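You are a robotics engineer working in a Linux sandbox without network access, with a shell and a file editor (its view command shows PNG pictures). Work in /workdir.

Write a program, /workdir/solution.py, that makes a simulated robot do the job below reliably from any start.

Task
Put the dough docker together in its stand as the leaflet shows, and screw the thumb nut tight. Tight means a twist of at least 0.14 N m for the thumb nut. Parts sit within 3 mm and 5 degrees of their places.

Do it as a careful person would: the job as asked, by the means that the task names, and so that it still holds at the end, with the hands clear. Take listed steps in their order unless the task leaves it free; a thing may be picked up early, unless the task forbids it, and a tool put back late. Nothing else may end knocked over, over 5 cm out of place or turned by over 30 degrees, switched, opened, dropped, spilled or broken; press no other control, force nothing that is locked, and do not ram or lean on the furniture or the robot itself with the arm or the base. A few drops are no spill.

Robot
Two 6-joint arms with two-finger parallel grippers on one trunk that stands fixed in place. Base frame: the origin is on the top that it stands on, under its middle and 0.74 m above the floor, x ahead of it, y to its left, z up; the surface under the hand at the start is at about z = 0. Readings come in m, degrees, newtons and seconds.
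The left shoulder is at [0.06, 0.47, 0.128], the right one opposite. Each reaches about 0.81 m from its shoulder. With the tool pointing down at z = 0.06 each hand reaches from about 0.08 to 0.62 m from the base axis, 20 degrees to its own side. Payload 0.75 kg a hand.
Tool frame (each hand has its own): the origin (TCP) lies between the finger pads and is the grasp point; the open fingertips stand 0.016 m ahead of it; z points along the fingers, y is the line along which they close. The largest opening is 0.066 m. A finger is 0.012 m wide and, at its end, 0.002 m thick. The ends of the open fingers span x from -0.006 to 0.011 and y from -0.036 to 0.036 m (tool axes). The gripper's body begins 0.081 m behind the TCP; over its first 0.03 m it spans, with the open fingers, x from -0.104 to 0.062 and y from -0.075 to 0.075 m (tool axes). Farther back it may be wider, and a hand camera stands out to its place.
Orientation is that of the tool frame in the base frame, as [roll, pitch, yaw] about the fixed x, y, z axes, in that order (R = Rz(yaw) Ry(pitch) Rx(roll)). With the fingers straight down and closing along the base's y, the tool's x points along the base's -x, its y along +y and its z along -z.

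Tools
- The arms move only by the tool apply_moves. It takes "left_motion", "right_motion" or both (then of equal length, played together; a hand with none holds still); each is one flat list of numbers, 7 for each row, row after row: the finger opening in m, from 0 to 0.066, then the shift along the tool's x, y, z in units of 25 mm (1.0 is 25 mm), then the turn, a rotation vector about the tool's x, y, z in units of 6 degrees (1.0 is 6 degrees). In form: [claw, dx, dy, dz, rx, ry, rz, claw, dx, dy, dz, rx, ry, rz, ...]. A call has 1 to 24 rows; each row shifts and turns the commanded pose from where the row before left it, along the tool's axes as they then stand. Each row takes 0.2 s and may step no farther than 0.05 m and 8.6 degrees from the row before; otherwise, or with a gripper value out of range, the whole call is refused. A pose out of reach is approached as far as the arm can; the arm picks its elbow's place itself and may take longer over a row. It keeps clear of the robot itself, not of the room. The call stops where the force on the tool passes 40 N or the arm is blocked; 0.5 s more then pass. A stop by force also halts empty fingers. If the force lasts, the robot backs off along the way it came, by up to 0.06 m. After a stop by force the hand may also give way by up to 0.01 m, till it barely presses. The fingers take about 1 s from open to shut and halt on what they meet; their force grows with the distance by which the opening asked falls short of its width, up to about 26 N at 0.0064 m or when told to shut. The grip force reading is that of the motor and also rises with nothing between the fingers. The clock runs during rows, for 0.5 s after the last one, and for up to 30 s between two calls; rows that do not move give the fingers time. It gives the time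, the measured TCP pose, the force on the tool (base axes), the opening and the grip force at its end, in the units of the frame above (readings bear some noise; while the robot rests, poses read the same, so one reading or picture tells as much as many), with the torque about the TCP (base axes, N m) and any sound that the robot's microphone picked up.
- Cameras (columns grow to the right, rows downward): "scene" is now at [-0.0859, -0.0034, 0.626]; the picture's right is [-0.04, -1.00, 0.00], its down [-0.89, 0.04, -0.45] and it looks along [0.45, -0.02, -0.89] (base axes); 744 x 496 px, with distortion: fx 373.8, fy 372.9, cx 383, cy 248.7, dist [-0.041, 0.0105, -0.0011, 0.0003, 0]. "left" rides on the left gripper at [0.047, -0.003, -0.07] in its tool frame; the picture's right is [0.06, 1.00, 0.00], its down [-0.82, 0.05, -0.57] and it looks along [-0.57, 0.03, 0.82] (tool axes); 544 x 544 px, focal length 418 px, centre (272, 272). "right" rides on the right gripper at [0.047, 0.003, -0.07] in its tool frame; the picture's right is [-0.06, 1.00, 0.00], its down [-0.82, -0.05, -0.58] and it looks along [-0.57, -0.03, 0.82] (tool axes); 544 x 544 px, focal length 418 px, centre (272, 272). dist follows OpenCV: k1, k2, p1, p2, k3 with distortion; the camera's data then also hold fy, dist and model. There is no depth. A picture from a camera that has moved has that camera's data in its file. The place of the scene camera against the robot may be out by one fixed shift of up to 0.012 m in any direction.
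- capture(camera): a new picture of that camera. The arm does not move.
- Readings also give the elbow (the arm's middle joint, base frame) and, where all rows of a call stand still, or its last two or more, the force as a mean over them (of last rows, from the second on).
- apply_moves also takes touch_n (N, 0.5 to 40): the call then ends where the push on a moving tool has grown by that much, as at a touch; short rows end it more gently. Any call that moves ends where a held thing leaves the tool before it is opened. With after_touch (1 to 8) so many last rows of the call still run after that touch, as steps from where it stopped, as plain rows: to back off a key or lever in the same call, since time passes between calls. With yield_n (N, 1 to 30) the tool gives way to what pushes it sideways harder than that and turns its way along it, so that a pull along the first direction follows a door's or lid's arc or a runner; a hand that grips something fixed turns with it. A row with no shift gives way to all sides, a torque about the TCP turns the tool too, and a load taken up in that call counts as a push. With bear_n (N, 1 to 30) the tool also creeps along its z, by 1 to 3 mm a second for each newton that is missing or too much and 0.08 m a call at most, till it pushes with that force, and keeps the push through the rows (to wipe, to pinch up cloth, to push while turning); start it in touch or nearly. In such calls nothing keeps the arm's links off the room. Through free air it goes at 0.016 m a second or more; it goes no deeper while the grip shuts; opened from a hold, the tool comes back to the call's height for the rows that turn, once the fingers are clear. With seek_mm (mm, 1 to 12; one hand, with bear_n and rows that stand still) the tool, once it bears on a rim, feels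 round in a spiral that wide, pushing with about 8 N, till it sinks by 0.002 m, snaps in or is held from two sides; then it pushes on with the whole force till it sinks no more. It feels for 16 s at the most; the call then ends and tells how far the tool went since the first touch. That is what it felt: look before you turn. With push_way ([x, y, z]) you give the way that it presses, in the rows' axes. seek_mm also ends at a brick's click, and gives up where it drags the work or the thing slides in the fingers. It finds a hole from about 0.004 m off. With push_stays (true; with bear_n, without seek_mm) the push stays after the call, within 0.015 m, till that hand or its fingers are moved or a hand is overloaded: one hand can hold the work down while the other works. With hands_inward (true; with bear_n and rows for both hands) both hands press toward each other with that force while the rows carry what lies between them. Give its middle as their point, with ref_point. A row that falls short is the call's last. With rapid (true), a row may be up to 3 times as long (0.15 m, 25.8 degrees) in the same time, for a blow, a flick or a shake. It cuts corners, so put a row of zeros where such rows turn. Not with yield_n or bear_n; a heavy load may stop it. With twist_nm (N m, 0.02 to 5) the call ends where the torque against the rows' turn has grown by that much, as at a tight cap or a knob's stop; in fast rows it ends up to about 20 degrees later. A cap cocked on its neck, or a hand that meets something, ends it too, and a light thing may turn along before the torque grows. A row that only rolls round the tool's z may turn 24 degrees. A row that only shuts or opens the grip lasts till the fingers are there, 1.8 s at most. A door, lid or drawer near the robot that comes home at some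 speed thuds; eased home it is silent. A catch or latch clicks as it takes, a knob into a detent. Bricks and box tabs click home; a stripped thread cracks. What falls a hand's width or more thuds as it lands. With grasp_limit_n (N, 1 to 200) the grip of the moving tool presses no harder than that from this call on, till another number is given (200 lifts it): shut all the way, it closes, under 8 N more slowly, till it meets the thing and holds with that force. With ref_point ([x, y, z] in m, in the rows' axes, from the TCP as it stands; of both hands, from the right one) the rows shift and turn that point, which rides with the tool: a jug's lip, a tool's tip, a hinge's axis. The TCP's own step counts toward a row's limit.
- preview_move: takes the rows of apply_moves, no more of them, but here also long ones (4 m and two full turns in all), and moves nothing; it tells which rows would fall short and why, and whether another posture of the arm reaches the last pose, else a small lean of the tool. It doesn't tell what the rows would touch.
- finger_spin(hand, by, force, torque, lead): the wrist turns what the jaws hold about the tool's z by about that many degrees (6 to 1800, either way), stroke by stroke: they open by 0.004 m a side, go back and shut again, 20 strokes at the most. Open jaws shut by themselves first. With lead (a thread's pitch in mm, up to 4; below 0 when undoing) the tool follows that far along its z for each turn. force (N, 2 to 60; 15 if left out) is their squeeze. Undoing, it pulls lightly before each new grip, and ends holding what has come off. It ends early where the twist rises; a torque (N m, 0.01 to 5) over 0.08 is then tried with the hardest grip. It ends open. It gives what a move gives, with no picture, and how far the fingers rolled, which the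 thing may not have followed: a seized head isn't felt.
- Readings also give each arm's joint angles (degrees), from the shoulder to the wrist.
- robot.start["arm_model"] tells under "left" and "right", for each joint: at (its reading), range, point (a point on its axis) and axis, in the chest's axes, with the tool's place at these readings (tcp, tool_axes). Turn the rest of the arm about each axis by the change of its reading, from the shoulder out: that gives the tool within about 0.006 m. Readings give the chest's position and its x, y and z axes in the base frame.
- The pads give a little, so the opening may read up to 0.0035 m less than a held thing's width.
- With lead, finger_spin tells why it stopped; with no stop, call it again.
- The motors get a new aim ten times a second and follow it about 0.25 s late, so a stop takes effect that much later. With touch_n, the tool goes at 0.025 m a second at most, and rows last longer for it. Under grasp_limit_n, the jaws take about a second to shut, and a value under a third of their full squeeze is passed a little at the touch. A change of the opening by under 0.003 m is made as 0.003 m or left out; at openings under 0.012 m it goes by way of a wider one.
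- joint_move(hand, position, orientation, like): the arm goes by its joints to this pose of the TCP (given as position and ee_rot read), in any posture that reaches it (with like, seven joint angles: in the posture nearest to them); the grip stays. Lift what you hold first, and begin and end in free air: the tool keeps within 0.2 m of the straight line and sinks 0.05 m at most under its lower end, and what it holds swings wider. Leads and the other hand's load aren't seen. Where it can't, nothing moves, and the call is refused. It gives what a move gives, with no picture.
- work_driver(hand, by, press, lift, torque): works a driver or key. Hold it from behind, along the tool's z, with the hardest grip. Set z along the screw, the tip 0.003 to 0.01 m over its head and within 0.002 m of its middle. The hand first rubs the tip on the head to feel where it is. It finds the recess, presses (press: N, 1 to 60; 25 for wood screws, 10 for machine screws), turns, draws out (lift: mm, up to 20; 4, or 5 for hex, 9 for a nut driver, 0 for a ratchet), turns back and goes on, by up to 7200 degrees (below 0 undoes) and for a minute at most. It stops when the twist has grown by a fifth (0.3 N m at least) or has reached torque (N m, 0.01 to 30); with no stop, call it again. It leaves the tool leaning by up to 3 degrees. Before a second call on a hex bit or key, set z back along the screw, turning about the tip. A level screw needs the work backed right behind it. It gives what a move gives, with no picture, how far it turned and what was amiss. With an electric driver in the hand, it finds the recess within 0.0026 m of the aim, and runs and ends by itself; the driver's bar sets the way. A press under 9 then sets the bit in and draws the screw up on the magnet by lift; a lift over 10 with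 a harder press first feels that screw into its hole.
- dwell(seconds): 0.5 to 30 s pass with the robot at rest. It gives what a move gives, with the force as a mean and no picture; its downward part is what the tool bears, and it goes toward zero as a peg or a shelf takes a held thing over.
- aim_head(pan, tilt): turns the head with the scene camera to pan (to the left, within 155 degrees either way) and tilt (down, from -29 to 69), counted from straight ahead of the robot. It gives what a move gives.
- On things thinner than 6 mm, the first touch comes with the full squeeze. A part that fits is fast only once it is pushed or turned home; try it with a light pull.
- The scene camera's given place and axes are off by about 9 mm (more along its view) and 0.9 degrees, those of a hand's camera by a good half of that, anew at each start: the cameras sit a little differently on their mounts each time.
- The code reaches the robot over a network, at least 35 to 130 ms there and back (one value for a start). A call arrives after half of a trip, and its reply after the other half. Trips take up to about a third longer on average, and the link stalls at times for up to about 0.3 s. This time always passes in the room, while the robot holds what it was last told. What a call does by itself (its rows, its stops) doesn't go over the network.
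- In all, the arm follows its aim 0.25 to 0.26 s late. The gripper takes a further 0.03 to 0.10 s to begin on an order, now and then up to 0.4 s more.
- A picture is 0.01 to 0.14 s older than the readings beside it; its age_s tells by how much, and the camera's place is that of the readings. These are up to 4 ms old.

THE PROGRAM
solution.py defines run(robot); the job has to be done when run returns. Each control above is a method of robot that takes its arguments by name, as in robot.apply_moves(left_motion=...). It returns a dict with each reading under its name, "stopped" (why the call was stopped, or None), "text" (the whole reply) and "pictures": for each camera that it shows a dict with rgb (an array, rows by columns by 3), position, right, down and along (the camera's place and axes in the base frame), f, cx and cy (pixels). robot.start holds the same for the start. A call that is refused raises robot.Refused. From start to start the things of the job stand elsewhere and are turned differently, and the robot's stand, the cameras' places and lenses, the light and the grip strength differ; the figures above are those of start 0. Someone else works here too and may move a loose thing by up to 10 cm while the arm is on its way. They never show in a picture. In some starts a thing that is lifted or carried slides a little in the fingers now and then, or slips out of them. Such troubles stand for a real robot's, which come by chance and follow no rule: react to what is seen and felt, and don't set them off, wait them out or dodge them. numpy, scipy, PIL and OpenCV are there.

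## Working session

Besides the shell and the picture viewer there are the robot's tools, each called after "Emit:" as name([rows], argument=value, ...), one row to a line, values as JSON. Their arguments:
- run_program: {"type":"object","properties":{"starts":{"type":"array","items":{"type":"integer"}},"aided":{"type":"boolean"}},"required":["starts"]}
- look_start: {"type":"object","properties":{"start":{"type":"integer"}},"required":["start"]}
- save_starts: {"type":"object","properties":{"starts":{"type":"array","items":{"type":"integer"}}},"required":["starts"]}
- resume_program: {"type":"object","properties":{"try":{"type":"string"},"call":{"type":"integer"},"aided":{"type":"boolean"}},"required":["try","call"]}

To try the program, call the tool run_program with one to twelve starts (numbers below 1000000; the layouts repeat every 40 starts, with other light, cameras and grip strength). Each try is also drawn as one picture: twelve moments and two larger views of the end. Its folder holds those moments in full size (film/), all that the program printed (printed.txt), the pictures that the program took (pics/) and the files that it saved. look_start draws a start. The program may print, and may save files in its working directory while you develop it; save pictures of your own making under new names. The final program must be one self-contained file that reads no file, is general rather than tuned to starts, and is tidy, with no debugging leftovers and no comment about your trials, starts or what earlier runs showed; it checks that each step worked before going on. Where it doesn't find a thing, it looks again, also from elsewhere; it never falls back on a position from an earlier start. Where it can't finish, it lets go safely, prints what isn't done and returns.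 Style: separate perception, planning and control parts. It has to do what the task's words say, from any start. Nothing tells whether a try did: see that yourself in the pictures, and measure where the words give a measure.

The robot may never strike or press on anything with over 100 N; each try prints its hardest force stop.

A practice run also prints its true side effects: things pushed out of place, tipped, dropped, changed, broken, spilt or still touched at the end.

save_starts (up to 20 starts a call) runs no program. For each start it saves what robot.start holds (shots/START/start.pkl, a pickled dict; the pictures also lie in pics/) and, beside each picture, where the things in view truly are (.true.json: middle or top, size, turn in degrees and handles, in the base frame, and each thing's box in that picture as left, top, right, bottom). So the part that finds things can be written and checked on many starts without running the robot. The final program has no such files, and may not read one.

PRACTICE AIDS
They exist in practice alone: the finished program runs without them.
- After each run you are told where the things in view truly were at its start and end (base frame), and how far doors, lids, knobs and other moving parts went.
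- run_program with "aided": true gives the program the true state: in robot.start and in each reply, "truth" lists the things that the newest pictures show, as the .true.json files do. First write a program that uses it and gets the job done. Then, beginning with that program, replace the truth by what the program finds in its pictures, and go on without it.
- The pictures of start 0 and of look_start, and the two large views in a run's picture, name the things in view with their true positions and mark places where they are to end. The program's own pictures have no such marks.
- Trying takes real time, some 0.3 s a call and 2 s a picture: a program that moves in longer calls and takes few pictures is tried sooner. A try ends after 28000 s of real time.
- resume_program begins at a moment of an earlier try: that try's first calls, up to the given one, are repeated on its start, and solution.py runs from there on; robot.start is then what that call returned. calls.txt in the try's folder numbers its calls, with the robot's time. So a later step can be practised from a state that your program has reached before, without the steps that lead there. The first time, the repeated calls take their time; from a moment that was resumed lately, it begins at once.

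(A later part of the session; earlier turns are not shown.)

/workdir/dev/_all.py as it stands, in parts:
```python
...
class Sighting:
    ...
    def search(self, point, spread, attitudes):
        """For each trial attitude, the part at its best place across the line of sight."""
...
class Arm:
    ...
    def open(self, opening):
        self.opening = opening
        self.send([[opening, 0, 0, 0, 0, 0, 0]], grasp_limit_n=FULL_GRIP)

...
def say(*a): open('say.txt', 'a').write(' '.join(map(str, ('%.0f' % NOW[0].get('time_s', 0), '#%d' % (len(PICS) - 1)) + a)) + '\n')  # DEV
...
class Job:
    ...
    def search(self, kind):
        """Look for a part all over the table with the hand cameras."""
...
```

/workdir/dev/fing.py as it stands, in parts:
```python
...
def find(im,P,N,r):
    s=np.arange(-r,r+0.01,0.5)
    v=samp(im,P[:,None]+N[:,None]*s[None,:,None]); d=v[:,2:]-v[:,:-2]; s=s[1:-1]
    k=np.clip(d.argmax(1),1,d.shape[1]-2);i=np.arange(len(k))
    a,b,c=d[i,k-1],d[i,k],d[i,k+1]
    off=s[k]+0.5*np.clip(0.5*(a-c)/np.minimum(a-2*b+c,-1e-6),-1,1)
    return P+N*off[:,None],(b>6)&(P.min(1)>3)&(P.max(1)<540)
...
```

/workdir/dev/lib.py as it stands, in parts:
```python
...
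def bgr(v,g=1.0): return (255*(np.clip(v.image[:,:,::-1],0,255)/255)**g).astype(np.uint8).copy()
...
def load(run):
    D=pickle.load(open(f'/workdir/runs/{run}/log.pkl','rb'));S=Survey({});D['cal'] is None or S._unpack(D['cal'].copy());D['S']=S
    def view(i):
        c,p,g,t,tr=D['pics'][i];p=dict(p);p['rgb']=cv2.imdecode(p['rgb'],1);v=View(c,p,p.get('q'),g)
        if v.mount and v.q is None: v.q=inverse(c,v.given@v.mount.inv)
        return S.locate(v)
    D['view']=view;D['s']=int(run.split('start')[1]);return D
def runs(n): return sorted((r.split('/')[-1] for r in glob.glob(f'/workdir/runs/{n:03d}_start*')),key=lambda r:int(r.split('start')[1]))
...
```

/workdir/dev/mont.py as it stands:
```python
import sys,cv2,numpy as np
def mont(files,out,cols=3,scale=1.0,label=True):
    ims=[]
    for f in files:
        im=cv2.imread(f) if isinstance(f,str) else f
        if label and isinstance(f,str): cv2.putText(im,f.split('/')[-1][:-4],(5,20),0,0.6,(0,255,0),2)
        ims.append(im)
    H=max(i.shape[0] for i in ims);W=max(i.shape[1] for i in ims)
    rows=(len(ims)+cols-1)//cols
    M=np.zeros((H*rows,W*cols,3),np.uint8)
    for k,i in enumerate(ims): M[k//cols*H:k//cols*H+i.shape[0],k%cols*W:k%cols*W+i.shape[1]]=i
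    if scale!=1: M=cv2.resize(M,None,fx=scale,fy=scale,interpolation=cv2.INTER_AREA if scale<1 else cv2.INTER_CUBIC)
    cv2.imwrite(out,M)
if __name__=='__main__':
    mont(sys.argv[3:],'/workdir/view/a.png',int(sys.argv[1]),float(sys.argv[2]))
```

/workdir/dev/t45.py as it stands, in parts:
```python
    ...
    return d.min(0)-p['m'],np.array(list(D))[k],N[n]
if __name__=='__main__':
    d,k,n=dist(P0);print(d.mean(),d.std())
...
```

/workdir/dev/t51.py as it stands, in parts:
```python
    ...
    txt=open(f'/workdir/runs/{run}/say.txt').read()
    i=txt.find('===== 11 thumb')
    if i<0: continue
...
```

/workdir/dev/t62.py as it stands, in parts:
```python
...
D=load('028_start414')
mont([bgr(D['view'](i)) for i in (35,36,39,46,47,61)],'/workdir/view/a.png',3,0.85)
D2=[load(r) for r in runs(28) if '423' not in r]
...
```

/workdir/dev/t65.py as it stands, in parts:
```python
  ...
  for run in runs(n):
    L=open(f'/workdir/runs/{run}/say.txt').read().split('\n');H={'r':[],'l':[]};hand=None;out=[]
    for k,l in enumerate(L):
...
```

```bash
cd /workdir/dev; cat > t68.py <<'EOF'
from lib import *
import re
sq=lambda s:re.sub(r'\s+',' ',s).replace('[ ','[').replace(' ]',']')
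for n in map(int,sys.argv[1:]):
  for run in runs(n):
    txt=open(f'/workdir/runs/{run}/say.txt').read()
    i=txt.find('===== 11 thumb')
    if i<0: continue
    D=pickle.load(open(f'/workdir/runs/{run}/log.pkl','rb'))
    L=txt[i:].split('\n');cnt=0
    ax0=np.array([t['centre'] for t in D['pics'][0][4]+D['pics'][1][4]+D['pics'][2][4] if 'stand' in t['name']][0][:2])+(0,0.07)
    for k,l in enumerate(L):
        if '   on ' in l and cnt<2:
            cnt+=1
            j=max(m for m in range(k) if 'hover' in L[m]);held=L[k-1]
            pic=int(l.split()[1][1:])
            def tr(p):
                t=[t for t in (D['pics'][p][4] or []) if 'nut' in t['name']] if p<len(D['pics']) else []
                return '%s t%s'%(sq(str(((np.array(t[0]['centre'])-(*ax0,0))*1000).round().astype(int))),t[0]['tilt']) if t else '-'
            print(run[1:3],run[9:],'lean',held.split('lean')[1][:5],'|',' '.join(sq(re.search(r'\[[^\]]*\]',m)[0]) for m in L[j:k-1] if '[' in m),'| on',sq(l.split('on')[1]),'|',tr(pic),'>',tr(pic+1))
EOF
python3 t68.py 23 26 28 31
```

```text
23 207 lean  28.7 | [0.4 -1.4 -6.5] [0.5 -0.1 -1.5] [-0.8 -0.1 3.4] [-0.5 -0.3 3.5] [0.2 -0.3 3.6] | on  [-0.1 0.2 -3.] | [0 0 161] t0 > [-1 0 161] t0
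23 210 lean  25.1 | [0.3 1.5 -0.5] [0.6 0.1 3.7] [0.3 -0.3 3.9] [0.1 0.3 4.] | on  [-0.6 0.3 -3.6] | [-1 0 161] t0 > [0 0 161] t0
23 211 lean  25.0 | [0.2 0.6 -6.3] [0.1 -0.4 -5.2] [-1.9 -0.1 0.3] [-1.9 -0.4 0.5] | on  [1.7 0.5 -0.6] | [1 1 161] t0 > [0 0 161] t0
23 213 lean  30.9 | [1.5 1.6 1.] [1.5 -1.1 1.7] [1.4 -0.7 1.8] | on  [-1.6 0.6 -1.9] | [0 -2 164] t2 > [0 0 161] t0
23 224 lean  34.8 | [-0.3 0. -1.7] [-1.3 -1.5 2.8] [-1. -0.8 3.1] [-0.7 -1.5 2.8] | on  [0.7 1.2 -1.9] | [1 1 161] t1 > [0 0 161] t0
23 225 lean  30.6 | [0.1 0.4 -5.7] [-0.1 0.3 -4.3] [-0.4 -0.1 2.6] [-0.7 -0.5 2.9] | on  [0.7 0.6 -2.9] | [1 0 161] t0 > [0 0 161] t0
23 226 lean  36.9 | [-0.1 -0.6 -2.7] [0.1 -0.3 -2.7] [-0.2 -0.3 -2.6] | on  [0.2 0.1 2.6] | [1 2 161] t1 > [-20 -28 176] t0
23 226 lean  36.0 | [0.5 -0.2 -6.5] [1.1 -0.8 -4.8] [-0.6 -0.1 -2.9] | on  [0.8 0.2 3.1] | [1 2 161] t1 > [-21 -28 177] t2
23 229 lean  25.9 | [0.4 0.2 -4.6] [0.1 0.2 3.6] [0.3 -1.4 3.5] [0.4 -0.8 3.5] | on  [-0.5 0.8 -3.8] | [-1 0 161] t0 > [0 0 161] t0
23 230 lean  25.1 | [-0.1 0.7 -2.6] [-0.2 -0.7 2.1] [0.3 -0.5 2.2] [0.8 -0.7 2.2] | on  [-0.5 0.9 -2.3] | [-1 1 161] t0 > [0 0 161] t0
26 242 lean  12.8 | [-1.1 -0.3 -0.9] [0. -0.4 2.8] [0.2 -0.7 3.1] [0.3 -0.7 3.1] | on  [-0.3 0.6 -2.7] | [0 -1 161] t0 > [0 0 161] t0
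26 243 lean  11.8 | [1.9 -0.3 -6.2] [2.6 -0.2 0.2] [1.9 -0.1 0.1] [0.6 -0.4 -0.] | on  [-0.4 0.4 -0.1] | [-1 0 163] t1 > [-4 0 163] t9
26 248 lean  13.1 | [0.5 0.2 -4.3] [0.3 0.4 1.7] [0.1 -0.2 3.1] [0.2 -0.2 3.1] | on  [-0.2 0.4 -3.3] | [-1 0 161] t0 > [0 0 161] t0
26 258 lean  14.9 | [0.9 0.5 -3.7] [0.1 -0.2 -5.4] [1.1 -0.8 5.3] [1. -0.9 5.5] | on  [-0.6 0.7 -7.1] | [0 0 161] t0 > -
26 259 lean  10.8 | [-1.5 -1.5 -2.5] [-1.6 -2.8 2.] [-0.2 -3.3 2.4] [-1. -3.5 2.3] | on  [1.1 3.6 -2.3] | [2 4 163] t4 > -
26 268 lean  14.9 | [-0.9 -0.5 -2.2] [-0.6 -0.1 0.7] [0.2 -0.2 0.7] [0.1 -1.9 0.7] | on  [-0. 1.7 -0.8] | [0 1 161] t1 > [1 0 161] t0
26 278 lean  11.0 | [-0.2 -0. -2.6] [-0.4 -0.3 1.4] [-0.1 -0.6 2.4] [0.5 -0.9 2.8] | on  [-0.5 0.8 -2.7] | [-1 0 161] t0 > [0 0 161] t0
26 280 lean  32.5 | [1. -0.7 -3.5] [1.3 -0.9 -2.] [1.6 -2.1 -2.] | on  [-1.5 1.6 2.7] | [-2 3 161] t1 > [0 0 161] t0
26 389 lean  23.1 | [-0. 0.1 -3.4] [-0.6 0.1 3.5] [-0.3 -0. 3.6] [-0.3 -0.1 3.6] | on  [0.3 0. -3.7] | [0 0 161] t0 > [-1 0 161] t0
26 394 lean  11.8 | [-0.8 0.6 -0.9] [0.5 2.1 3.2] [-0. 2. 3.2] [-0.2 1.9 3.1] | on  [0.2 -1.8 -3.] | [0 -3 163] t1 > [0 -4 163] t9
28 405 lean  22.3 | [-0.4 -0.8 -8.] [0.4 0.8 -7.] [1.2 -1.5 -1.3] [-0.9 -0. 1.9] [-0.7 0. 2.1] | on  [0.5 -0.3 -1.9] | [0 1 161] t0 > [0 1 161] t0
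28 406 lean  35.1 | [0.5 -0.4 -1.4] [-1.3 -0.2 2.8] [-0.9 -0.3 3.1] [-0.8 -0.3 3.1] | on  [0.8 0.2 -2.7] | [0 1 161] t0 > [-1 1 161] t0
28 412 lean  25.9 | [2. -0.2 -3.5] [1.9 -0.9 -0.9] [1.8 -0.9 -0.9] [1.6 -1. -0.9] | on  [-1.4 1.2 0.9] | [-2 1 163] t0 > [-73 -21 9] t0
28 415 lean  24.6 | [-0.2 0.5 -1.8] [-0.4 -0.2 2.6] [0.4 -0.7 3.2] [0.5 -0.8 3.2] | on  [-0.4 0.9 -2.8] | [-1 0 161] t0 > [0 0 161] t0
28 416 lean  40.1 | [0.2 -1.1 -4.5] [-0.3 -0.4 3.] [-0.6 -0.6 3.1] [-0.5 -0.5 3.] | on  [0.5 0.4 -2.8] | [0 0 161] t0 > [0 0 161] t0
28 417 lean  24.7 | [0.9 -1. -4.8] [0.8 -0.6 -1.6] [1.5 -0.2 3.1] [1.9 -0.6 4.] [1.4 -0.6 4.1] | on  [-1.4 0.5 -4.] | [-1 0 161] t1 > [0 0 161] t0
28 420 lean  23.2 | [-0.9 -1.3 -3.5] [-0. -0.1 4.3] [-0. -0.2 4.5] [-0.1 -0.3 4.5] | on  [0.1 0.2 -4.7] | [0 0 161] t0 > [0 0 161] t0
28 421 lean  24.9 | [-0.1 -1.3 -6.1] [-1.1 -0.6 -3.9] [-1. 0.3 1.4] [-1.4 -1. 1.8] [-0.6 -0.5 1.8] | on  [0.4 0.5 -1.5] | [-1 0 161] t0 > [0 0 161] t0
28 422 lean  24.2 | [-0.2 0. -3.1] [0.5 0.4 2.7] [-0.3 -0.4 4.4] [-0.3 -0.9 4.6] | on  [0.5 0.9 -4.] | [0 0 161] t0 > [0 0 161] t0
28 427 lean  25.7 | [-0.4 -0.4 -5.8] [0.4 0.5 -4.2] [1.9 0. 1.] [0.6 -0.3 1.] | on  [-0.8 0.3 -1.1] | [-2 0 163] t1 > [-144 43 9] t180
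28 427 lean  24.0 | [1.3 -0.7 -1.6] [-0.4 0.1 2.6] [-0.6 0.3 2.6] [-0. 0.5 2.7] | on  [0. -0.6 -2.4] | [0 0 161] t0 > [0 0 161] t0
31 412 lean  29.5 | [0.4 0.4 -1.3] [0. 0.5 1.7] [0.3 -0.3 1.6] [0. 0.2 1.7] | on  [0.1 -0.3 -1.4] | [0 0 161] t0 > [0 0 161] t0
31 414 lean  25.8 | [-0.2 0.3 -3.8] [-0.2 0.5 0.3] [-0.2 -0.5 -0.2] [-0. 0.3 0.4] | on  [0. -0.3 -0.4] | [-1 0 161] t0 > [-1 0 161] t0
31 417 lean  24.3 | [0.6 -0.4 -2.1] [1.3 -0.5 3.] [1.2 -0.5 3.1] [1.3 -0.4 3.1] | on  [-1.3 0.5 -2.8] | [-1 -1 161] t1 > [0 0 161] t0
31 419 lean  24.0 | [-0.6 0.3 -3.5] [0.6 0.1 1.8] [0.2 -0.2 3.5] [0.1 -0.7 3.6] | on  [-0.2 0.7 -3.4] | [-1 1 161] t0 > [0 0 161] t0
31 423 lean  25.4 | [0.5 0.3 -3.1] [0.7 0.9 1.] [0.7 -0.1 3.6] [-1. -1.2 4.6] [0. -1.3 4.9] | on  [-0.2 1.3 -4.6] | [1 0 161] t0 > [0 0 161] t0
31 429 lean  25.5 | [-0.4 -0.3 -3.7] [-0.6 -0.9 -0.8] [-1.4 -0.9 1.3] [-0.1 -1.3 1.4] [0.4 -0.6 1.4] | on  [-0.3 0.4 -1.4] | [0 1 161] t0 > [0 1 161] t0
31 432 lean  44.3 | [1. -0.4 -3.5] [0.4 -0.3 0.7] [0.8 -0.6 1.] [1.2 -0.4 1.1] | on  [-1.1 0.3 -0.8] | [-1 1 161] t0 > [20 -19 189] t14
31 433 lean  25.0 | [0. -0.4 -3.7] [-0.5 -0.1 2.3] [-0.4 -0.4 2.3] [-0.7 -1.3 2.8] | on  [0.6 1.2 -2.9] | [0 1 161] t0 > [0 0 161] t0
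31 434 lean  22.1 | [-0.4 -1. -0.] [-0.2 -0.9 5.5] [-0. -0.7 5.6] [0.3 -0.8 5.7] | on  [-0.4 0.7 -5.9] | [0 0 161] t0 > [0 0 161] t0
31 436 lean  37.2 | [0.4 -0.3 -2.8] [0.4 -0.5 2.5] [0.1 -0.4 4.5] [-0.4 -0.5 4.5] | on  [1.1 0.2 -3.2] | [0 0 161] t0 > [0 0 161] t0
31 437 lean  28.9 | [-0.5 -0.2 -1.4] [0.5 -0.4 -1.5] [2.3 -1. -1.2] | on  [-2.8 1.2 1.6] | [-3 1 161] t1 > [-7 -31 175] t6
31 439 lean  25.5 | [0.8 -0.1 -3.5] [0.6 0.3 2.5] [-0.7 -0.8 2.2] [-0.4 -1. 2.2] | on  [0.5 1. -2.] | [0 1 161] t0 > [0 0 161] t0
```

```bash
cd /workdir/dev; cat src/55_poses.py; cat > t69.py <<'EOF'
from lib import *
def nut_cases(ns):
  for n in ns:
    for run in runs(n):
      txt=open(f'/workdir/runs/{run}/say.txt').read()
      i=txt.find('===== 11 thumb')
      if i<0: continue
      D=load(run);L=txt[i:].split('\n');cnt=0
      for k,l in enumerate(L):
        if '   on ' in l and cnt<1+(run=='028_start427'):
            cnt+=1;pic=int(l.split()[1][1:])
            t=[t for t in (D['pics'][pic][4] or []) if 'nut' in t['name']]
            yield run,D,pic,(t[0]['centre'][2] if t else None)
if __name__=='__main__':
    ims=[]
    for run,D,pic,z in nut_cases([28]):
        im=bgr(D['view'](pic));cv2.putText(im,'%s %s'%(run,z),(5,25),0,0.8,(0,0,255),2);ims.append(im)
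    mont(ims[:8],'/workdir/view/a.png',4,0.7)
EOF
python3 t69.py
```

```text
# =============================================================================
# Perception: the exact pose of a part, and the axle's tip
# =============================================================================

def circle(count):
    return np.array([heading(angle) for angle in np.arange(count) * 2 * math.pi / count])


RIM, BORE_RIM, PINS = circle(48), circle(20), circle(12)
PIN_SECTIONS = np.array([[18.5, 2.5], [21.2, 2.1], [23.8, 1.75]]) * MM      # from the wheel's axis, and the pin's radius there


def rims(kind, eye):
    """Each circular edge of a part: its points, their outward directions, and how many of its two faces the eye sees."""
    slopes = unit(np.diff(kind.profile, axis=0))
    for (radius, z), before, after in zip(kind.profile[1:], slopes, slopes[1:]):
        normals = [RIM * slope[1] - EZ * slope[0] for slope in (before, after)]
        outwards = unit(normals[0] + normals[1])
        points = RIM * radius + EZ * z - 0.0002 * outwards
        yield points, outwards, sum(np.sum(normal * (eye - points), axis=1) > 0 for normal in normals)


def hub_outline(kind, eye):
    """Pieces of the outline of a part's round body, each as points, tangents and outward directions."""
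    pieces = [(points[faces == 1], np.cross(EZ, RIM[faces == 1]), out[faces == 1]) for points, out, faces in rims(kind, eye)]
    aside = np.hypot(eye[0], eye[1])
    for side in (-1, 1) if aside > 0.3 * abs(eye[2]) else ():
        out = np.tile(heading(math.atan2(eye[1], eye[0]) + side * math.acos(min(1.0, kind.hub / aside))), (3, 1))
        pieces.append((out * kind.hub + np.outer(np.linspace(*kind.profile[1:3, 1], 5)[1:4], EZ), np.tile(EZ, (3, 1)), out))
    return pieces


def pins_outline(eye):
    """The like pieces for the sides and ends of a wheel's pins."""
    across = unit(np.cross(PINS, eye))
    pieces = [(PINS * reach + side * girth * across, PINS - side * 0.14 * across, side * across)
              for side in (-1, 1) for reach, girth in PIN_SECTIONS]
    return pieces + [(PINS * WHEEL.radius, across, PINS)]


def against_wheel(points, eye):
    """Which points an eye sees in front of or behind a wheel's hub or pins."""
    rays = unit(points - eye)
    to_pins = (PINS[:, None] * PIN_SECTIONS[:, :1]).reshape(-1, 3) - eye
    misses = np.sum(to_pins ** 2, axis=1) - (rays @ to_pins.T) ** 2
    at_faces = (np.array([[-0.5], [0.5]]) * WHEEL.height - eye[2]) / (rays[:, 2] + 1e-12)
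    nearest = np.clip(-rays[:, :2] @ eye[:2] / np.sum(rays[:, :2] ** 2, axis=1), at_faces.min(0), at_faces.max(0))
    return (np.any(misses < np.tile(PIN_SECTIONS[:, 1], len(PINS)) ** 2, axis=1)
            | (np.linalg.norm(eye[:2] + rays[:, :2] * nearest[:, None], axis=1) < WHEEL.hub))


def silhouette(kind, eye):
    """Points on a part's outer outline and their anticlockwise tangents, all in its own frame."""
    from_above = abs(unit(eye)[2]) > 0.6
    pieces = ([] if kind is WHEEL and from_above else hub_outline(kind, eye)) + (pins_outline(eye) if kind is WHEEL else [])
    points, tangents, outwards = (np.vstack(column) for column in zip(*pieces))
    normals = unit(np.cross(tangents, eye - points))
    sides = np.sign(np.sum(normals * outwards, axis=1))[:, None]
    keep = ~against_wheel(points + 0.0008 * sides * normals, eye) if kind is WHEEL else slice(None)
    return points[keep], (tangents * sides)[keep]


def face_lines(kind, eye):
    """Points and tangents on the circles that show within a part's outline."""
    side = math.copysign(1, eye[2])
    edge, _, faces = list(rims(kind, eye))[int(side > 0)]
    points = edge[faces >= (1 if kind is WHEEL else 2)][::2]
    if abs(eye[2]) > 0.35 * np.linalg.norm(eye) and (kind is not NUT or side < 0):
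        points = np.vstack([points, BORE_RIM * BORE_RADIUS + EZ * side * (kind.height / 2 - 0.001)])
    return points, unit(np.cross(EZ, points))


def grain_of(image):
    """For each pixel, how clearly fine lines run through it and across which direction, as a vector at twice that angle."""
    shade = cv2.GaussianBlur(np.log(image[..., 0] + image[..., 1] + 30), (0, 0), 0.7)
    fine = shade - cv2.GaussianBlur(shade, (0, 0), 2)
    x, y = cv2.Sobel(fine, -1, 1, 0), cv2.Sobel(fine, -1, 0, 1)
    moments = cv2.GaussianBlur(np.dstack([x * x - y * y, 2 * x * y, x * x + y * y]), (0, 0), 1.5)
    return moments[..., :2] / (moments[..., 2:] + 2 * np.median(moments[..., 2]) + 1e-9)


class Sighting:
    """A view in which one part is looked for. `camera` is its pose in the frame that the part is sought in."""

    def __init__(self, view, kind, camera=None):
        self.view, self.kind, self.camera = view, kind, camera or view.pose
        self.signal = view.image if kind is NUT else standing_out(kind, view.image)
        self.faint = 1 + 0.012 * np.median(view.image[::8, ::8, 1])
        self.grain = grain_of(view.image) if kind is NUT else None

    def edges(self, pose, reach):
        """Model points, the edges found for them, their normals, and how many points were in sight."""
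        frame = self.camera.inv @ pose
        found, count = [], 0
        for outline, image in ((silhouette, self.signal), (face_lines, self.view.image)):
            points, tangents = outline(self.kind, frame.inv.p)
            px, normals = edge_normals(self.view, frame, points, tangents)
            keep = self.view.sees(px)
            edges, strength = find_edges(image, px[keep], normals[keep], reach)
            strong = strength > self.faint
            found.append((points[keep][strong], edges[strong], normals[keep][strong]))
            count += keep.sum()
        return *(np.vstack(column) for column in zip(*found)), count

    def knurling(self, pose):
        """From -1 to 1, how well lines along the nut's axis show on its side."""
        frame = self.camera.inv @ pose
        points = (circle(96)[:, None] * NUT.hub + np.linspace(-0.007, 0.004, 6)[:, None] * EZ).reshape(-1, 3)
        px, normals = edge_normals(self.view, frame, points, EZ)
        weights = np.maximum(0, np.sum(unit(points * (1, 1, 0)) * unit(frame.inv.p - points), axis=1) - 0.12) * self.view.sees(px)
        x, y = normals.T
        return weights @ np.sum(sample(self.grain, px) * np.c_[x * x - y * y, 2 * x * y], axis=1) / (weights.sum() + 10)

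    def contradicts(self, pose):
        """Whether the nut shows a hole where this pose has its dome, or none where it has its hole."""
        frame = self.camera.inv @ pose
        facing = unit(frame.inv.p)[2]
        spokes = BORE_RIM[:, None] * np.linspace(0.003, 0.01, 15)[:, None] + EZ * math.copysign(NUT.height / 2, facing)
        shades = np.log(sample(self.view.image, self.view.pixels(frame @ spokes)) + 15)
        steps = np.linalg.norm(np.diff(shades, axis=1), axis=2)
        shows_hole = np.median(steps[:, :6].max(axis=1)) > 3.5 * np.median(steps[:, 8:].max(axis=1))
        return abs(facing) > 0.35 and shows_hole != (facing < 0)

    def credit(self, pose):
        """A factor for the support of a pose: the shiny nut has so many edges that they alone do not settle it."""
        if self.kind is not NUT:
            return 1.0
        return (1 + 0.8 * np.clip(self.knurling(pose), -0.4, 0.3)) * (0.6 if self.contradicts(pose) else 1)

    def search(self, point, spread, attitudes):
        """For each trial attitude, the part at its best place across the line of sight."""
        depth = (self.camera.inv @ point)[2]
        scale = self.view.f / depth
        steps = np.arange(-spread, spread + 1e-4, 0.0011) * scale
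        shifts = np.array(list(itertools.product(steps, steps)))
        blurred = cv2.GaussianBlur(self.signal, (0, 0), 0.0003 * scale)
        cap, results = 12 * self.faint, []
        for attitude in attitudes:
            frame = self.camera.inv @ Pose(point, attitude)
            outlines = [outline(self.kind, frame.inv.p) for outline in (silhouette, face_lines)[:1 + (self.kind is NUT)]]
            px, normals = edge_normals(self.view, frame, *(np.vstack(column) for column in zip(*outlines)))
            keep = self.view.sees(px)

            def fall(distance):
                inner, outer = ((px + side * distance * scale * normals)[keep] + shifts[:, None] for side in (-1, 1))
                return sample(blurred, inner) - sample(blurred, outer)

            step = np.linalg.norm(2 * fall(0.0007) - fall(0.0014), axis=2) if self.kind is NUT else fall(0.0008)
            scores = np.clip(step, -cap, cap).sum(1) / (keep.sum() + 8) / cap
            shift = self.camera.R[:, :2] @ shifts[scores.argmax()] / scale
            results.append(Part(self.kind, Pose(point + shift, attitude), scores.max()))
        return results


def best_of(parts):
    return max(parts, key=lambda part: part.support)


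def refine(sightings, pose, sigma, reaches=(6, 4, 2.5, 2), shifts=()):
    """Fit a part's pose to the edges in some sightings, near a first guess with these standard errors.

    All sightings but the last may be shifted a little, so that the answer suits the hand where it now is.
    """
    x = np.r_[np.zeros(6), np.ravel(shifts)]
    sigma = np.r_[sigma, np.full(len(x) - 6, 0.0015)]

    def placed(trial, k):
        shift = sightings[k].camera.R[:, :2] @ np.r_[trial[6:], 0, 0][2 * k:2 * k + 2]
        return pose.nudged(trial[:6]).shifted(shift)

    def residuals(trial):
        return np.concatenate([np.sum((s.view.pixels((s.camera.inv @ placed(trial, k)) @ points) - edges) * normals, 1)
                               for k, (s, (points, edges, normals, _)) in enumerate(zip(sightings, matches))])

    for reach in reaches:
        matches = [s.edges(placed(x, k), reach) for k, s in enumerate(sightings)]
        for _ in range(2):
            x = least_squares_step(residuals, x, sigma / 3, scale=max(0.6, reach / 4))
    fits = np.split(np.exp(-residuals(x) ** 2 / 1.5), np.cumsum([len(match[0]) for match in matches])[:-1])
    supports = [s.credit(placed(x, k)) * (fits[k].sum() + 1e-3) / (matches[k][3] + 3) for k, s in enumerate(sightings)]
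    return Part(sightings[0].kind, pose.nudged(x[:6]), 1 / np.mean(1 / np.array(supports)))


def spins(kind):
    return [rot(EZ * k * PIN_PITCH / 6) for k in range(6 if kind is WHEEL else 1)]


def trial_attitudes(kind):
    tilts = {WHEEL: (22, 40), NUT: (22, 40, 62, 90, 118, 145, 172)}.get(kind, (22, 40, 62, 90))
    axes = [np.eye(3)] + [rot(heading(turn * DEG) * tilt * DEG) for tilt in tilts for turn in range(0, 360, 30)]
    return [axis @ spin for axis in axes for spin in spins(kind)]


LOOSE = np.r_[[20 * DEG] * 3, 0.008, 0.008, 0.003]
LYING_FLAT = np.r_[0.01 * DEG, 0.01 * DEG, 10 * DEG, 0.008, 0.008, 0.0003]


def fit_to_sights(sightings, hits, sigma, height=None):
    """Refine a pose from where each sighting's search hit on it: where their lines of sight cross, or at a given height."""
    sights = [unit(hit.pose.p - s.camera.p) for s, hit in zip(sightings, hits)]
    point, way = hits[-1].pose.p, sights[-1]

    def shifts_at(centre):
        return np.array([np.cross(sight, np.cross(hit.pose.p - centre, sight)) @ s.camera.R[:, :2]
                         for s, hit, sight in zip(sightings[:-1], hits, sights)]).ravel()

    slope = shifts_at(point + way) - shifts_at(point)
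    along = -slope @ shifts_at(point) / (slope @ slope + 0.03) if height is None else (height - point[2]) / way[2]
    centre = point + along * way
    return refine(sightings, Pose(centre, hits[-1].pose.R), sigma, shifts=shifts_at(centre))


def measure_part(views, kind, point):
    """The pose of a part that lies within some millimetres of a point."""
    sightings = [Sighting(view, kind) for view in views]
    searches = (s.search(point, 0.014, trial_attitudes(kind)) for s in sightings)
    ranked = sorted(zip(*searches), key=lambda hits: -sum(hit.support for hit in hits))
    part = best_of(fit_to_sights(sightings, hits, LOOSE) for hits in ranked[:8 if kind is WHEEL else 24])
    if kind is not NUT and part.tilt > math.pi / 2:
        part.pose = part.pose @ TURNED_OVER
    level = next(hits for hits in ranked if hits[0].tilt < FLAT)
    flat = best_of(fit_to_sights(sightings, level, LYING_FLAT, floor + kind.height / 2) for floor in (0, BOARD_HEIGHT))
    if part.tilt < FLAT or flat.support > (0.8 if part.tilt < 2 * FLAT else 0.93) * part.support:
        return Part(kind, flat.pose, max(flat.support, part.support))
    return part


def find_again(view, part):
    """A part's pose from one more view, close by. Its size in the picture tells how far off it is."""
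    sightings = [Sighting(view, part.kind)]
    tilt = 0.01 * DEG if part.tilt < FLAT else 2 * DEG
    sigma = np.r_[tilt, tilt, 4 * DEG, 0.003, 0.003, 0.002]
    guesses = part.pose, sightings[0].search(part.pose.p, 0.009, [part.pose.R])[0].pose
    return best_of(refine(sightings, pose, sigma, (10, 6, 4, 2.5, 2)) for pose in guesses)


def find_held(view, before):
    """The part between the fingers, in the tool's frame. It may have slid or swung round since it lay there before."""
    sightings = [Sighting(view, before.kind, view.mount)]
    sigma = np.r_[[5 * DEG] * 3, [0.002] * 3]
    swings = sorted(range(-66, 67, 6), key=abs) if before.kind is NUT else (0, -10, 10, -20, 20)
    slid, *swung = sightings[0].search(before.pose.p, 0.006, [rot(EY * swing * DEG) @ before.pose.R for swing in swings])
    held, other = (best_of(refine(sightings, guess.pose, sigma, reaches) for guess in guesses
                           for reaches in ((10, 6, 4, 2.5, 2), (6, 4, 4, 2.5, 2))) for guesses in ((before, slid), swung))
    return other if other.support > 1.25 * held.support else held


def fits_gap(kind, gap):
    """Whether the fingers' opening is that of a sound grip across a part."""
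    return -0.004 < gap - 2 * kind.radius < 0.0015


def find_stacked(view, kind, seat):
    """The part that best fits a view near its seat on the axle."""
    sightings = [Sighting(view, kind)]
    sigma = np.r_[[(3 if kind is NUT else 1) * DEG] * 2, 6 * DEG, 0.002, 0.002, 0.002]
    hits = sorted(sightings[0].search(seat.p, 0.004, [seat.R @ spin for spin in spins(kind)]), key=lambda hit: -hit.support)
    return best_of(refine(sightings, pose, sigma) for pose in [seat] + [hit.pose for hit in hits[:3]])


def find_tip(view, guess, spread):
    """The middle of the axle's flat end, an even disc with a rim, and how clearly it shows."""
    steps = np.arange(-spread, spread + 1e-4, 0.0003)
    centres = guess + np.array(list(itertools.product(steps, steps, [0])))

    def shades(radius):
        return sample(view.image, view.project(centres[:, None] + radius * RIM[::2]))

    face = np.concatenate([shades(0.0005), shades(0.0014), shades(TIP_RADIUS - 0.0007)], axis=1)
    shade = face.mean(1, keepdims=True)
    unevenness = np.linalg.norm(face - shade, axis=2).mean(1)
    rim = np.sqrt(np.linalg.norm(shades(TIP_RADIUS + 0.0004) - shades(TIP_RADIUS - 0.0003), axis=2)).mean(1) ** 2
    clarity = rim / (unevenness + 3) * view.sees(view.project(centres))
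    best, x = centres[clarity.argmax()], np.zeros(2)
    px, normals = edge_normals(view, view.pose.inv, best + TIP_RADIUS * RIM, np.cross(EZ, RIM))
    edges, strength = find_edges(view.image, px, normals, 1.5)
    keep = strength > 0.4 * np.median(strength)
    for _ in range(3):
        x = least_squares_step(lambda t: np.sum((view.project(best + np.r_[t, 0] + TIP_RADIUS * RIM) - edges) * normals, 1)[keep],
                               x, [0.0003] * 2, scale=0.6)
    return best + np.r_[x, 0], float(clarity.max())
```

View /workdir/view/a.png

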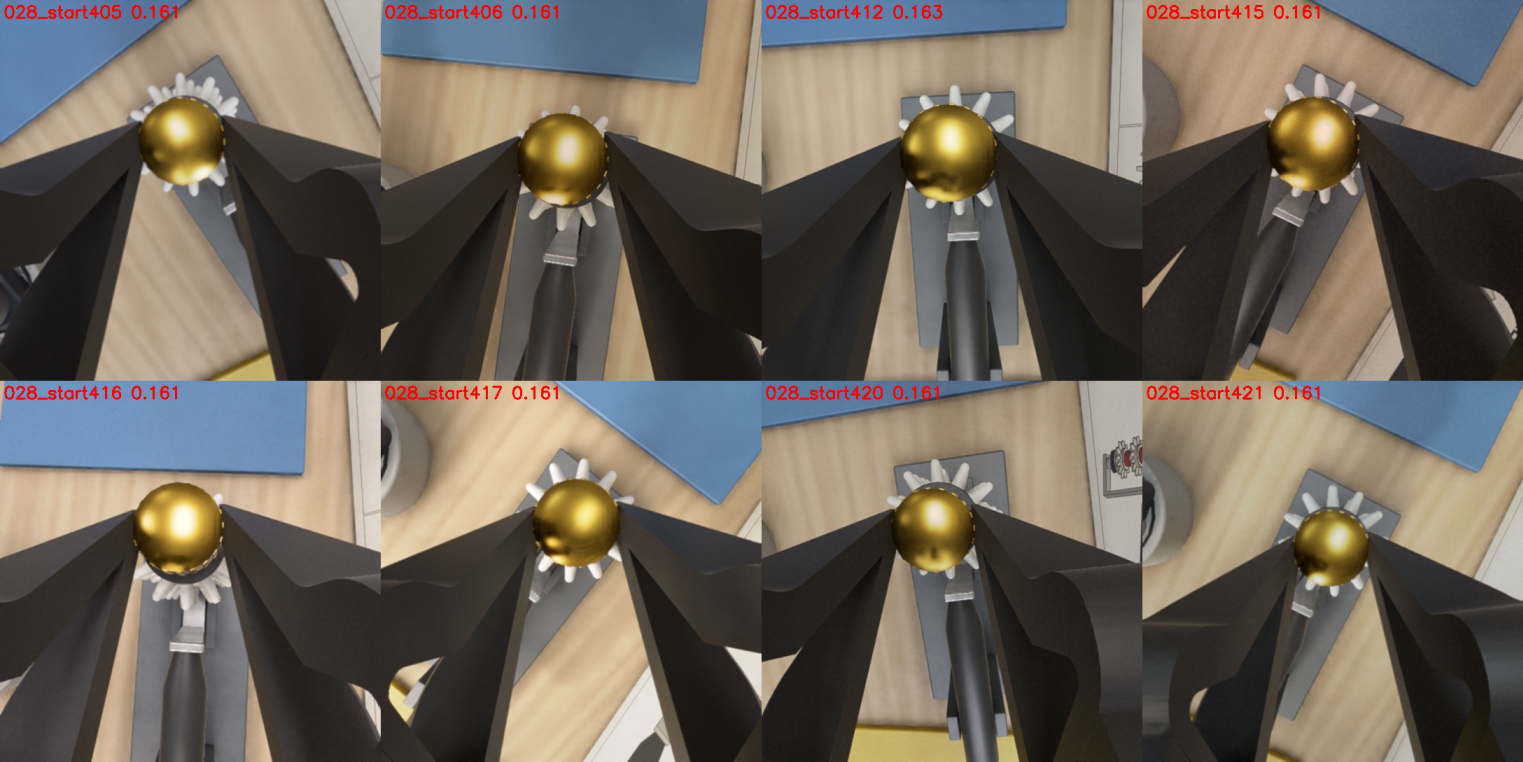

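```bash
cd /workdir/runs; for r in 026_start243 026_start394; do echo == $r; sed -n '/===== 11 thumb/,$p' $r/say.txt | grep -v "settle\|wind 0" | cut -c1-170 | sed -n 8,50p; done
```

```text
== 026_start243
827 #124 ===== 11 thumb nut [ 107. -287.   14.] s0.10 loose 1
837 #126 inspect right [ 125.6 -287.3   16.6] off [18.6 -0.3  2.6] tilt 0 s0.79 2
842 #126   grasp True 42.0 [ 70. -10. 137.  -0.  66.  -3.]
843 #127   again [-0.4 -0.8  0.7] s0.70
850 #127   gap 25.5 expect p[ 4.5  0.2 12.5] lean 11.5 roll -0.1 s0.00
853 #128   held p[ 5.4  0.1 12.1] lean 12.3 roll -0.9 s0.72 gap 25.1
859 #128 at axle [ 72.  26.  60.   3.  83. 163.] [array([19.,  4., 44.]), array([11., 20., 42.])]
860 #129   held p[ 5.3  0.  11.9] lean 11.7 roll 0.1 s0.71 gap 25.1
860 #129   tip [0.5 0.5 0. ] 23.1
866 #129   hover [ 1.9 -0.3 -6.2]
868 #129   down [ 2.6 -0.2  0.2] [-1.1, -0.7, 4.6]
868 #129   down [ 1.9 -0.1  0.1] [2.9, 11.1, 12.5]
870 #129   down [ 0.6 -0.4 -0. ] [2.8, 8.7, 13.0]
871 #130   held p[ 5.2  0.  12.1] lean 11.8 roll 0.8 s0.69 gap 25.1
871 #130   on [-0.4  0.4 -0.1]
882 #131 stack [-4.  -1.3  0.7] s0.70 sight 31
882 #131 screw left lean 0.0
899 #131 friction [-0.001 -0.002  0.031  0.011  0.002]
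900 #132 nut [215.7  58.8 161.8] tilt 2.8 s0.58
915 #132   stroke [  69.2   15.6   79.9    0.6   84.9 -129.8] gap 24.3 twist 0.00 sunk 0.0
920 #133 nut [212.   57.7 160.8] tilt 1.5 s0.34
923 #133 SETBACK the nut is not where it was on the axle
926 #134 stack [-3.4  1.3  0.6] s0.25 sight 31
932 #135 stack [-4.5  0.6 -2.9] s0.26 sight 32
936 #136 stack [-4.   1.6  1.9] s0.30 sight 31
940 #137 SEARCH thumb nut
983 #145 ===== 11 thumb nut [ 273.5 -141.5   14. ] s0.11 loose 0
996 #147 inspect right [ 275.2 -127.8   17.3] off [ 1.7 13.7  3.3] tilt 95 s0.26 0
996 #147 SETBACK there is no thumb nut where one seemed to lie
1000 #148 SEARCH thumb nut
1027 #151 ===== 11 thumb nut [ 246.5 -152.    14. ] s0.03 loose 0
1037 #153 inspect right [ 249.4 -144.9   -1.1] off [  2.9   7.1 -15.1] tilt 64 s0.26 0
1037 #153 SETBACK there is no thumb nut where one seemed to lie
1041 #154 SEARCH thumb nut
1132 #170 ===== 11 thumb nut [ 285.5 -296.    14. ] s0.03 loose 0
1141 #172 inspect right [ 286.7 -294.    10.7] off [ 1.2  2.  -3.3] tilt 91 s0.52 2
1147 #172   grasp False 36.0 [ 38.  -2. 128.  -2.  55.  34.]
1148 #173   again [-5.  -0.1 -3.7] s0.18
1148 #173 SETBACK the thumb nut is no longer where it was
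1150 #174 SEARCH thumb nut
1235 #187 ===== 11 thumb nut [ 225.5 -153.5   14. ] s0.03 loose 0
1247 #189 inspect right [ 241.9 -150.    20.2] off [16.4  3.5  6.2] tilt 93 s0.24 0
1247 #189 SETBACK there is no thumb nut where one seemed to lie
== 026_start394
887 #133   held p[ 3.4  0.  12.2] lean 12.1 roll 0.6 s0.71 gap 24.9
887 #133   tip [-1.2  1.9  0. ] 13.1
894 #133   hover [-0.8  0.6 -0.9]
895 #133   down [0.5 2.1 3.2] [5.5, 17.9, 12.2]
896 #133   down [-0.   2.   3.2] [5.6, 13.8, 13.3]
896 #133   down [-0.2  1.9  3.1] [-3.9, -14.7, 1.3]
898 #134   held p[ 3.5  0.  12.1] lean 11.8 roll 0.6 s0.76 gap 24.9
898 #134   on [ 0.2 -1.8 -3. ]
904 #135 stack [ 1.1 -4.  -0.3] s0.55 sight 23
906 #136 stack [ 1.  -4.2 -0.1] s0.69 sight 11
906 #136 screw left lean 0.0
922 #136 friction [ 0.012  0.037  0.027 -0.009  0.009]
924 #137 nut [175.4  53.  159.8] tilt 0.6 s0.47
927 #137 SETBACK the nut is not where it was on the axle
933 #138 stack [ 0.  -2.   1.8] s0.62 sight 31
933 #138 screw left lean 0.0
949 #138 friction [ 0.02  -0.013  0.053  0.027  0.017]
951 #139 nut [175.6  52.9 159.2] tilt 0.9 s0.37
953 #139 SETBACK the nut is not where it was on the axle
960 #140 stack [ 0.  -2.2  1.7] s0.61 sight 32
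960 #140 screw left lean 0.0
975 #140 friction [0.018 0.028 0.017 0.035 0.035]
977 #141 nut [175.4  53.  160.1] tilt 0.9 s0.47
980 #141 SETBACK the nut is not where it was on the axle
986 #142 stack [-0.1 -2.1  1.5] s0.57 sight 32
986 #142 screw left lean 0.0
1002 #142 friction [ 0.032  0.007  0.007  0.024 -0.014]
1004 #143 nut [175.2  52.9 160. ] tilt 0.6 s0.49
1006 #143 SETBACK the nut is not where it was on the axle
1013 #144 stack [ 0.1 -1.9  1.5] s0.61 sight 32
1013 #144 GAVE UP the nut could not be screwed tight
1016 #144 END cpu 99
```

```bash
cd /workdir/runs; for r in 031_start434 031_start429 031_start437 031_start432; do echo == $r; grep -n -B7 -A2 "SETBACK" $r/say.txt | cut -c1-190 | head -48; done
```

```text
== 031_start434
1-89 #18 cal {'left': 0.91, 'right': 0.91} 18
2-89 #19 ===== 0 end bush [  54.5 -219.5   14. ] s0.62 loose 12
3-97 #20   not allowed right [ 47. -28. 162.  56.  53.  66.]
4-101 #21 inspect right [  52.5 -221.8  -12. ] off [ -2.   -2.3 -26. ] tilt 30 s0.06 1
5:101 #21 SETBACK there is no end bush where one seemed to lie
6-105 #22 ===== 0 end bush [ 131. -233.   14.] s0.63 loose 12
7-115 #24 inspect right [ 132.9 -232.8   12.4] off [ 1.9  0.2 -1.6] tilt 0 s0.85 2
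--
326-819 #126   again [-0.2 -2.2 -3.1] s0.79
327-821 #126   settle [-0.2  0.8 -4.   0.4  0.2 -0.2]
328-822 #126   settle [-0.2  1.  -3.9  0.4  0.2 -0.2]
329-823 #126   settle [-0.2  1.  -3.9  0.4  0.2 -0.2]
330-823 #126   met board 3.9
331-824 #126   gap 30.1 expect p[ 8.7 -1.4 15.7] lean -71.9 roll 0.4 s0.00
332-828 #127   held p[ 8.2 -0.2 15.8] lean -65.7 roll 0.3 s0.53 gap 29.6
333:828 #127 SETBACK the end bush does not sit well in the fingers
334-830 #127 lay down [ 170.5 -221.7   17.5] tilt 15
335-832 #127   settle [-0.6  1.7  0.9  0.7  1.3 -0.4]
--
443-1158 #151   stroke [ 75.   14.7  82.7  -2.1  85.3 -45.4] gap 25.3 twist 0.15 sunk 7.9
444-1163 #152 nut [175.4  57.4 151.4] tilt 0.7 s0.83
445-1164 #152   settle [-4.8  0.7 -1.5 -0.  -0.2 -1.6]
446-1165 #152   settle [-5.4 -0.9 -1.  -0.2 -0.2 -1.3]
447-1166 #152   settle [-4.8 -2.1  0.1 -0.6 -0.  -1.1]
448-1166 #152   settle [-2.5 -0.6 -0.4  0.1  0.1 -0.4]
449-1167 #152   settle [-0.8 -2.1 -1.3  0.2 -0.2 -0.3]
450:1170 #152 SETBACK the fingers did not get round the nut
451-1170 #152 screw left lean 0.0
452-1186 #152 friction [0.014 0.013 0.038 0.043 0.035]
== 031_start429
167-490 #76 stack [ 0.7 -1.8 -2. ] s0.73 sight 31
168-494 #77 ===== 7 pin wheel [ 80.  290.5  14. ] s0.69 loose 5
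169-504 #79 inspect left [ 79.2 286.1  14.2] off [-0.8 -4.4  0.2] tilt 0 s0.49 2
170-511 #79   grasp True 66.0 [ 68. -16. 144.  15.  62.  46.]
171-512 #80   again [-0.9  0.3  2.2] s0.57
172-514 #80   settle [ 0.2  0.  -0.  -0.8  0.  -0. ]
173-516 #80   gap 49.9 expect p[ 3.3  0.1 12.5] lean 15.2 roll 0.8 s0.00
174:519 #80 SETBACK the left arm was stopped: stopped in row 4 (left hand): the held thing left the tool; the commanded pose is now the measured one
175-520 #80 lay down [124.6 302.6  15.2] tilt 0
176-523 #80   settle [ 1.1  0.7 -1.3 -0.5 -0.6  0. ]
--
207-598 #92   held p[ 3.4 -0.  14.3] lean 17.0 roll 0.5 s0.66 gap 49.9
208-598 #92   on [  0.2  -0.2 -18.2]
209-608 #93 stack [-0.1  2.1 -1.6] s0.57 sight 31
210-611 #94 ===== 8 spacer ring [ -25.  -312.5   14. ] s0.61 loose 4
211-619 #96 inspect right [ -22.1 -311.    13.3] off [ 2.9  1.5 -0.7] tilt 35 s0.82 2
212-626 #96   grasp False 31.0 [  70.    3.  144.   37.   78. -145.]
213-627 #97   again [-2.6 -2.4 -5. ] s0.63
214:628 #97 SETBACK the right arm was stopped: out of reach
215-637 #98 ===== 8 spacer ring [ -25.  -312.5   14. ] s0.61 loose 4
216-645 #100 inspect right [ -22.  -310.8   14.2] off [3.  1.7 0.2] tilt 34 s0.82 2
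--
218-645 #100   not allowed right [ 73.  -2. 145.  34.  73.  28.]
219-645 #100   not allowed right [ 72.  -2. 146.  34.  73.  38.]
220-645 #100   not allowed right [ 72.  -3. 146.  35.  72.  27.]
221-645 #100   not allowed right [ 71.  -3. 147.  35.  72.  38.]
222-648 #100   grasp False 31.0 [ 73.  -7. 148.  34.  71.  62.]
223-650 #101   again [-1.6 -1.4 -3. ] s0.79
224-652 #101   settle [-1.   0.6 -3.2  0.   0.4 -0.5]
225:652 #101 SETBACK the right arm was stopped: out of reach
226-658 #102 ===== 8 spacer ring [ -25. -311.   14.] s0.60 loose 4
227-666 #104 inspect right [ -22.5 -311.2   11.1] off [ 2.5 -0.2 -2.9] tilt 31 s0.85 2
== 031_start437
18-142 #25   hover [-0.6  0.1 -2.8]
19-143 #25   down [ 0.  -0.1  4. ] [-1.5, -3.0, 1.7]
20-144 #25   down [-0.4  0.  10.9] [-1.8, -5.1, -1.0]
21-145 #25   down [-0.3  0.1 16.5] [3.6, 7.9, 3.6]
22-145 #25   down [-0.5  0.2 18.8] [1.2, 3.4, 2.1]
23-146 #26   held p[ 1.9 -0.  13.6] lean 23.9 roll 1.7 s0.75 gap 29.8
24-146 #26   on [  0.4  -0.3 -18.8]
25:149 #26 SETBACK the right arm finds no way
26-153 #27 COUNT [0.33]
27-153 #28 ===== 1 pin wheel [245.  215.5  14. ] s0.52 loose 11
--
338-851 #141   tip [-1.2 -6.9  0. ] 2.2
339-854 #142   held p[-0.1  0.  18.2] lean 26.9 roll 1.0 s0.76 gap 24.8
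340-854 #142   tip [ 4.1 -6.2  0. ] 2.8
341-856 #143   held p[-0.2 -0.  18.3] lean 26.8 roll 1.0 s0.81 gap 24.8
342-856 #143   tip [ 7.2 -6.7  0. ] 3.3
343-859 #144   held p[-0.1 -0.  18.1] lean 26.5 roll 1.2 s0.79 gap 24.8
344-859 #144   tip [-1.9  5.9  0. ] 3.4
345:864 #145 SETBACK the thumb nut does not go on the axle
346-866 #145 lay down [ 274.7 -239.2   17.5] tilt 0
347-869 #145   settle [-0.5 -2.  -1.4 -0.4  0.2  0.3]
--
398-1003 #174   tip [-6.5 -7.   0. ] 1.7
399-1006 #175   held p[ 0.9  0.1 15.3] lean 24.6 roll -1.8 s0.79 gap 24.8
400-1006 #175   tip [-1.2  3.6  0. ] 1.9
401-1009 #176   held p[ 0.8  0.2 15.4] lean 24.9 roll -2.1 s0.79 gap 24.8
402-1009 #176   tip [-6.7  4.8  0. ] 2.8
403-1012 #177   held p[ 0.9  0.2 15.2] lean 25.6 roll -1.9 s0.77 gap 24.8
404-1012 #177   tip [-6.1 -0.8  0. ] 2.6
405:1017 #178 SETBACK the thumb nut does not go on the axle
406-1020 #178 lay down [ 274.7 -239.2   17.5] tilt 0
407-1022 #178   settle [-1.6 -1.9 -0.9 -0.2 -0.   0.2]
--
457-1157 #207   tip [-2.4 -3.1  0. ] 2.0
458-1160 #208   held p[-0.1  0.3 12.2] lean 27.1 roll -2.5 s0.72 gap 25.0
459-1160 #208   tip [ 6.2 -7.2  0. ] 3.3
460-1163 #209   held p[-0.1  0.2 12.4] lean 26.6 roll -2.7 s0.82 gap 25.0
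461-1163 #209   tip [-3.7 -4.8  0. ] 1.9
462-1166 #210   held p[-0.1  0.3 12.4] lean 26.7 roll -2.9 s0.80 gap 25.0
463-1166 #210   tip [-3.2  4.5  0. ] 3.2
464:1171 #211 SETBACK the thumb nut does not go on the axle
465-1174 #211 lay down [ 274.7 -239.2   17.5] tilt 0
466-1176 #211   settle [-1.8 -3.1 -1.7 -0.7  0.3  0.1]
--
518-1310 #240   tip [ 3.3 -5.   0. ] 2.3
519-1313 #241   held p[ 1.2 -0.  15.9] lean 24.0 roll 0.5 s0.82 gap 24.8
520-1313 #241   tip [-2.6  2.7  0. ] 3.1
521-1316 #242   held p[ 1.2  0.  15.8] lean 24.1 roll 0.1 s0.77 gap 24.8
== 031_start432
227-676 #98 ===== 9 pin wheel [131.  278.5  14. ] s0.52 loose 3
228-687 #100 inspect left [130.3 278.2  14.1] off [-0.7 -0.3  0.1] tilt 0 s0.65 2
229-692 #100   grasp True 66.0 [ 67.  -6. 135.   4.  69.   7.]
230-693 #101   again [-1.2  0.9  0.5] s0.65
231-695 #101   settle [ 0.1  0.3 -0.4 -0.5 -0.2 -0.3]
232-697 #101   gap 49.9 expect p[ 3.7  0.2 13. ] lean 15.6 roll 0.0 s0.00
233-701 #102   held p[ 4.2  0.1 12.5] lean 16.4 roll -0.4 s0.60 gap 49.6
234:705 #102 SETBACK the left arm was stopped: stopped in row 8 (left hand): the held thing left the tool; the commanded pose is now the measured one
235-706 #102 lay down [161.4 198.3  15.4] tilt 0
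236-709 #102   settle [ 0.3  0.3 -1.2 -0.3 -0.4  0.1]
--
342-951 #144   tip [1.4 5.  0. ] 3.6
343-954 #145   held p[ 2.2 -0.4 17.9] lean 21.0 roll 6.0 s0.83 gap 24.8
344-954 #145   tip [ 1.5 -4.7  0. ] 3.7
345-957 #146   held p[ 2.2 -0.5 17.9] lean 21.3 roll 6.4 s0.79 gap 24.8
346-957 #146   tip [0.9 4.5 0. ] 2.9
347-960 #147   held p[ 2.2 -0.4 17.9] lean 21.3 roll 6.6 s0.78 gap 24.8
348-960 #147   tip [1.  6.9 0. ] 2.4
349:964 #148 SETBACK the thumb nut does not go on the axle
350-968 #148 lay down [ 227.5 -296.5   17.5] tilt 0
351-970 #148   settle [-2.5 -3.2 -0.9 -0.6  0.7 -0.1]
--
403-1114 #177   tip [1.9 6.9 0. ] 3.2
404-1117 #178   held p[ 2.2  0.3 18. ] lean 23.5 roll -4.8 s0.84 gap 24.8
405-1117 #178   tip [-4.6 -3.4  0. ] 3.4
406-1120 #179   held p[ 2.2  0.3 18.1] lean 23.5 roll -5.1 s0.84 gap 24.8
407-1120 #179   tip [0.8 0.8 0. ] 3.2
408-1123 #180   held p[ 2.1  0.3 18. ] lean 23.7 roll -5.0 s0.78 gap 24.8
409-1123 #180   tip [1.1 1.3 0. ] 3.6
410:1129 #181 SETBACK the thumb nut does not go on the axle
411-1132 #181 lay down [ 227.5 -296.5   17.5] tilt 0
412-1134 #181   settle [-2.4 -3.9 -1.1 -0.4  0.5 -0.6]
--
418-1160 #185 ===== 11 thumb nut [ 219.5 -285.5   14. ] s0.13 loose 1
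419-1170 #187 inspect right [ 229.9 -293.8   16.6] off [10.4 -8.3  2.6] tilt 0 s0.67 2
420-1175 #187   grasp True 42.0 [ 65.  -1. 131. -18.  67. -43.]
421-1176 #188   again [ 0.3 -0.3  1.5] s0.68
422-1178 #188   settle [-2.  -2.8 -1.1 -0.4  0.2 -0. ]
423-1179 #188   settle [ 0.1  0.1 -0.5 -0.  -1.2  0.4]
424-1181 #188   gap 25.4 expect p[ 3.2 -0.1 12.9] lean 23.4 roll 1.0 s0.00
425:1184 #188 SETBACK the right arm was stopped: stopped in row 4 (right hand): the held thing left the tool; the commanded pose is now the measured one
426-1189 #189 ===== 11 thumb nut [ 219.5 -279.5   14. ] s0.12 loose 1
427-1199 #191 inspect right [ 230.7 -289.5   16.6] off [ 11.2 -10.    2.6] tilt 0 s0.66 2
428-1204 #191   grasp True 42.0 [ 66.  -5. 134. -21.  64. -50.]
429-1205 #192   again [-0.  0.  1.] s0.67
430-1208 #192   settle [-1.2 -1.3 -2.9 -0.6  0.3  0.1]
431-1208 #192   settle [-0.1 -0.3  0.2 -0.9  0.  -0.4]
432-1210 #192   gap 25.7 expect p[ 3.7  0.3 12.4] lean 23.4 roll -0.6 s0.00
```

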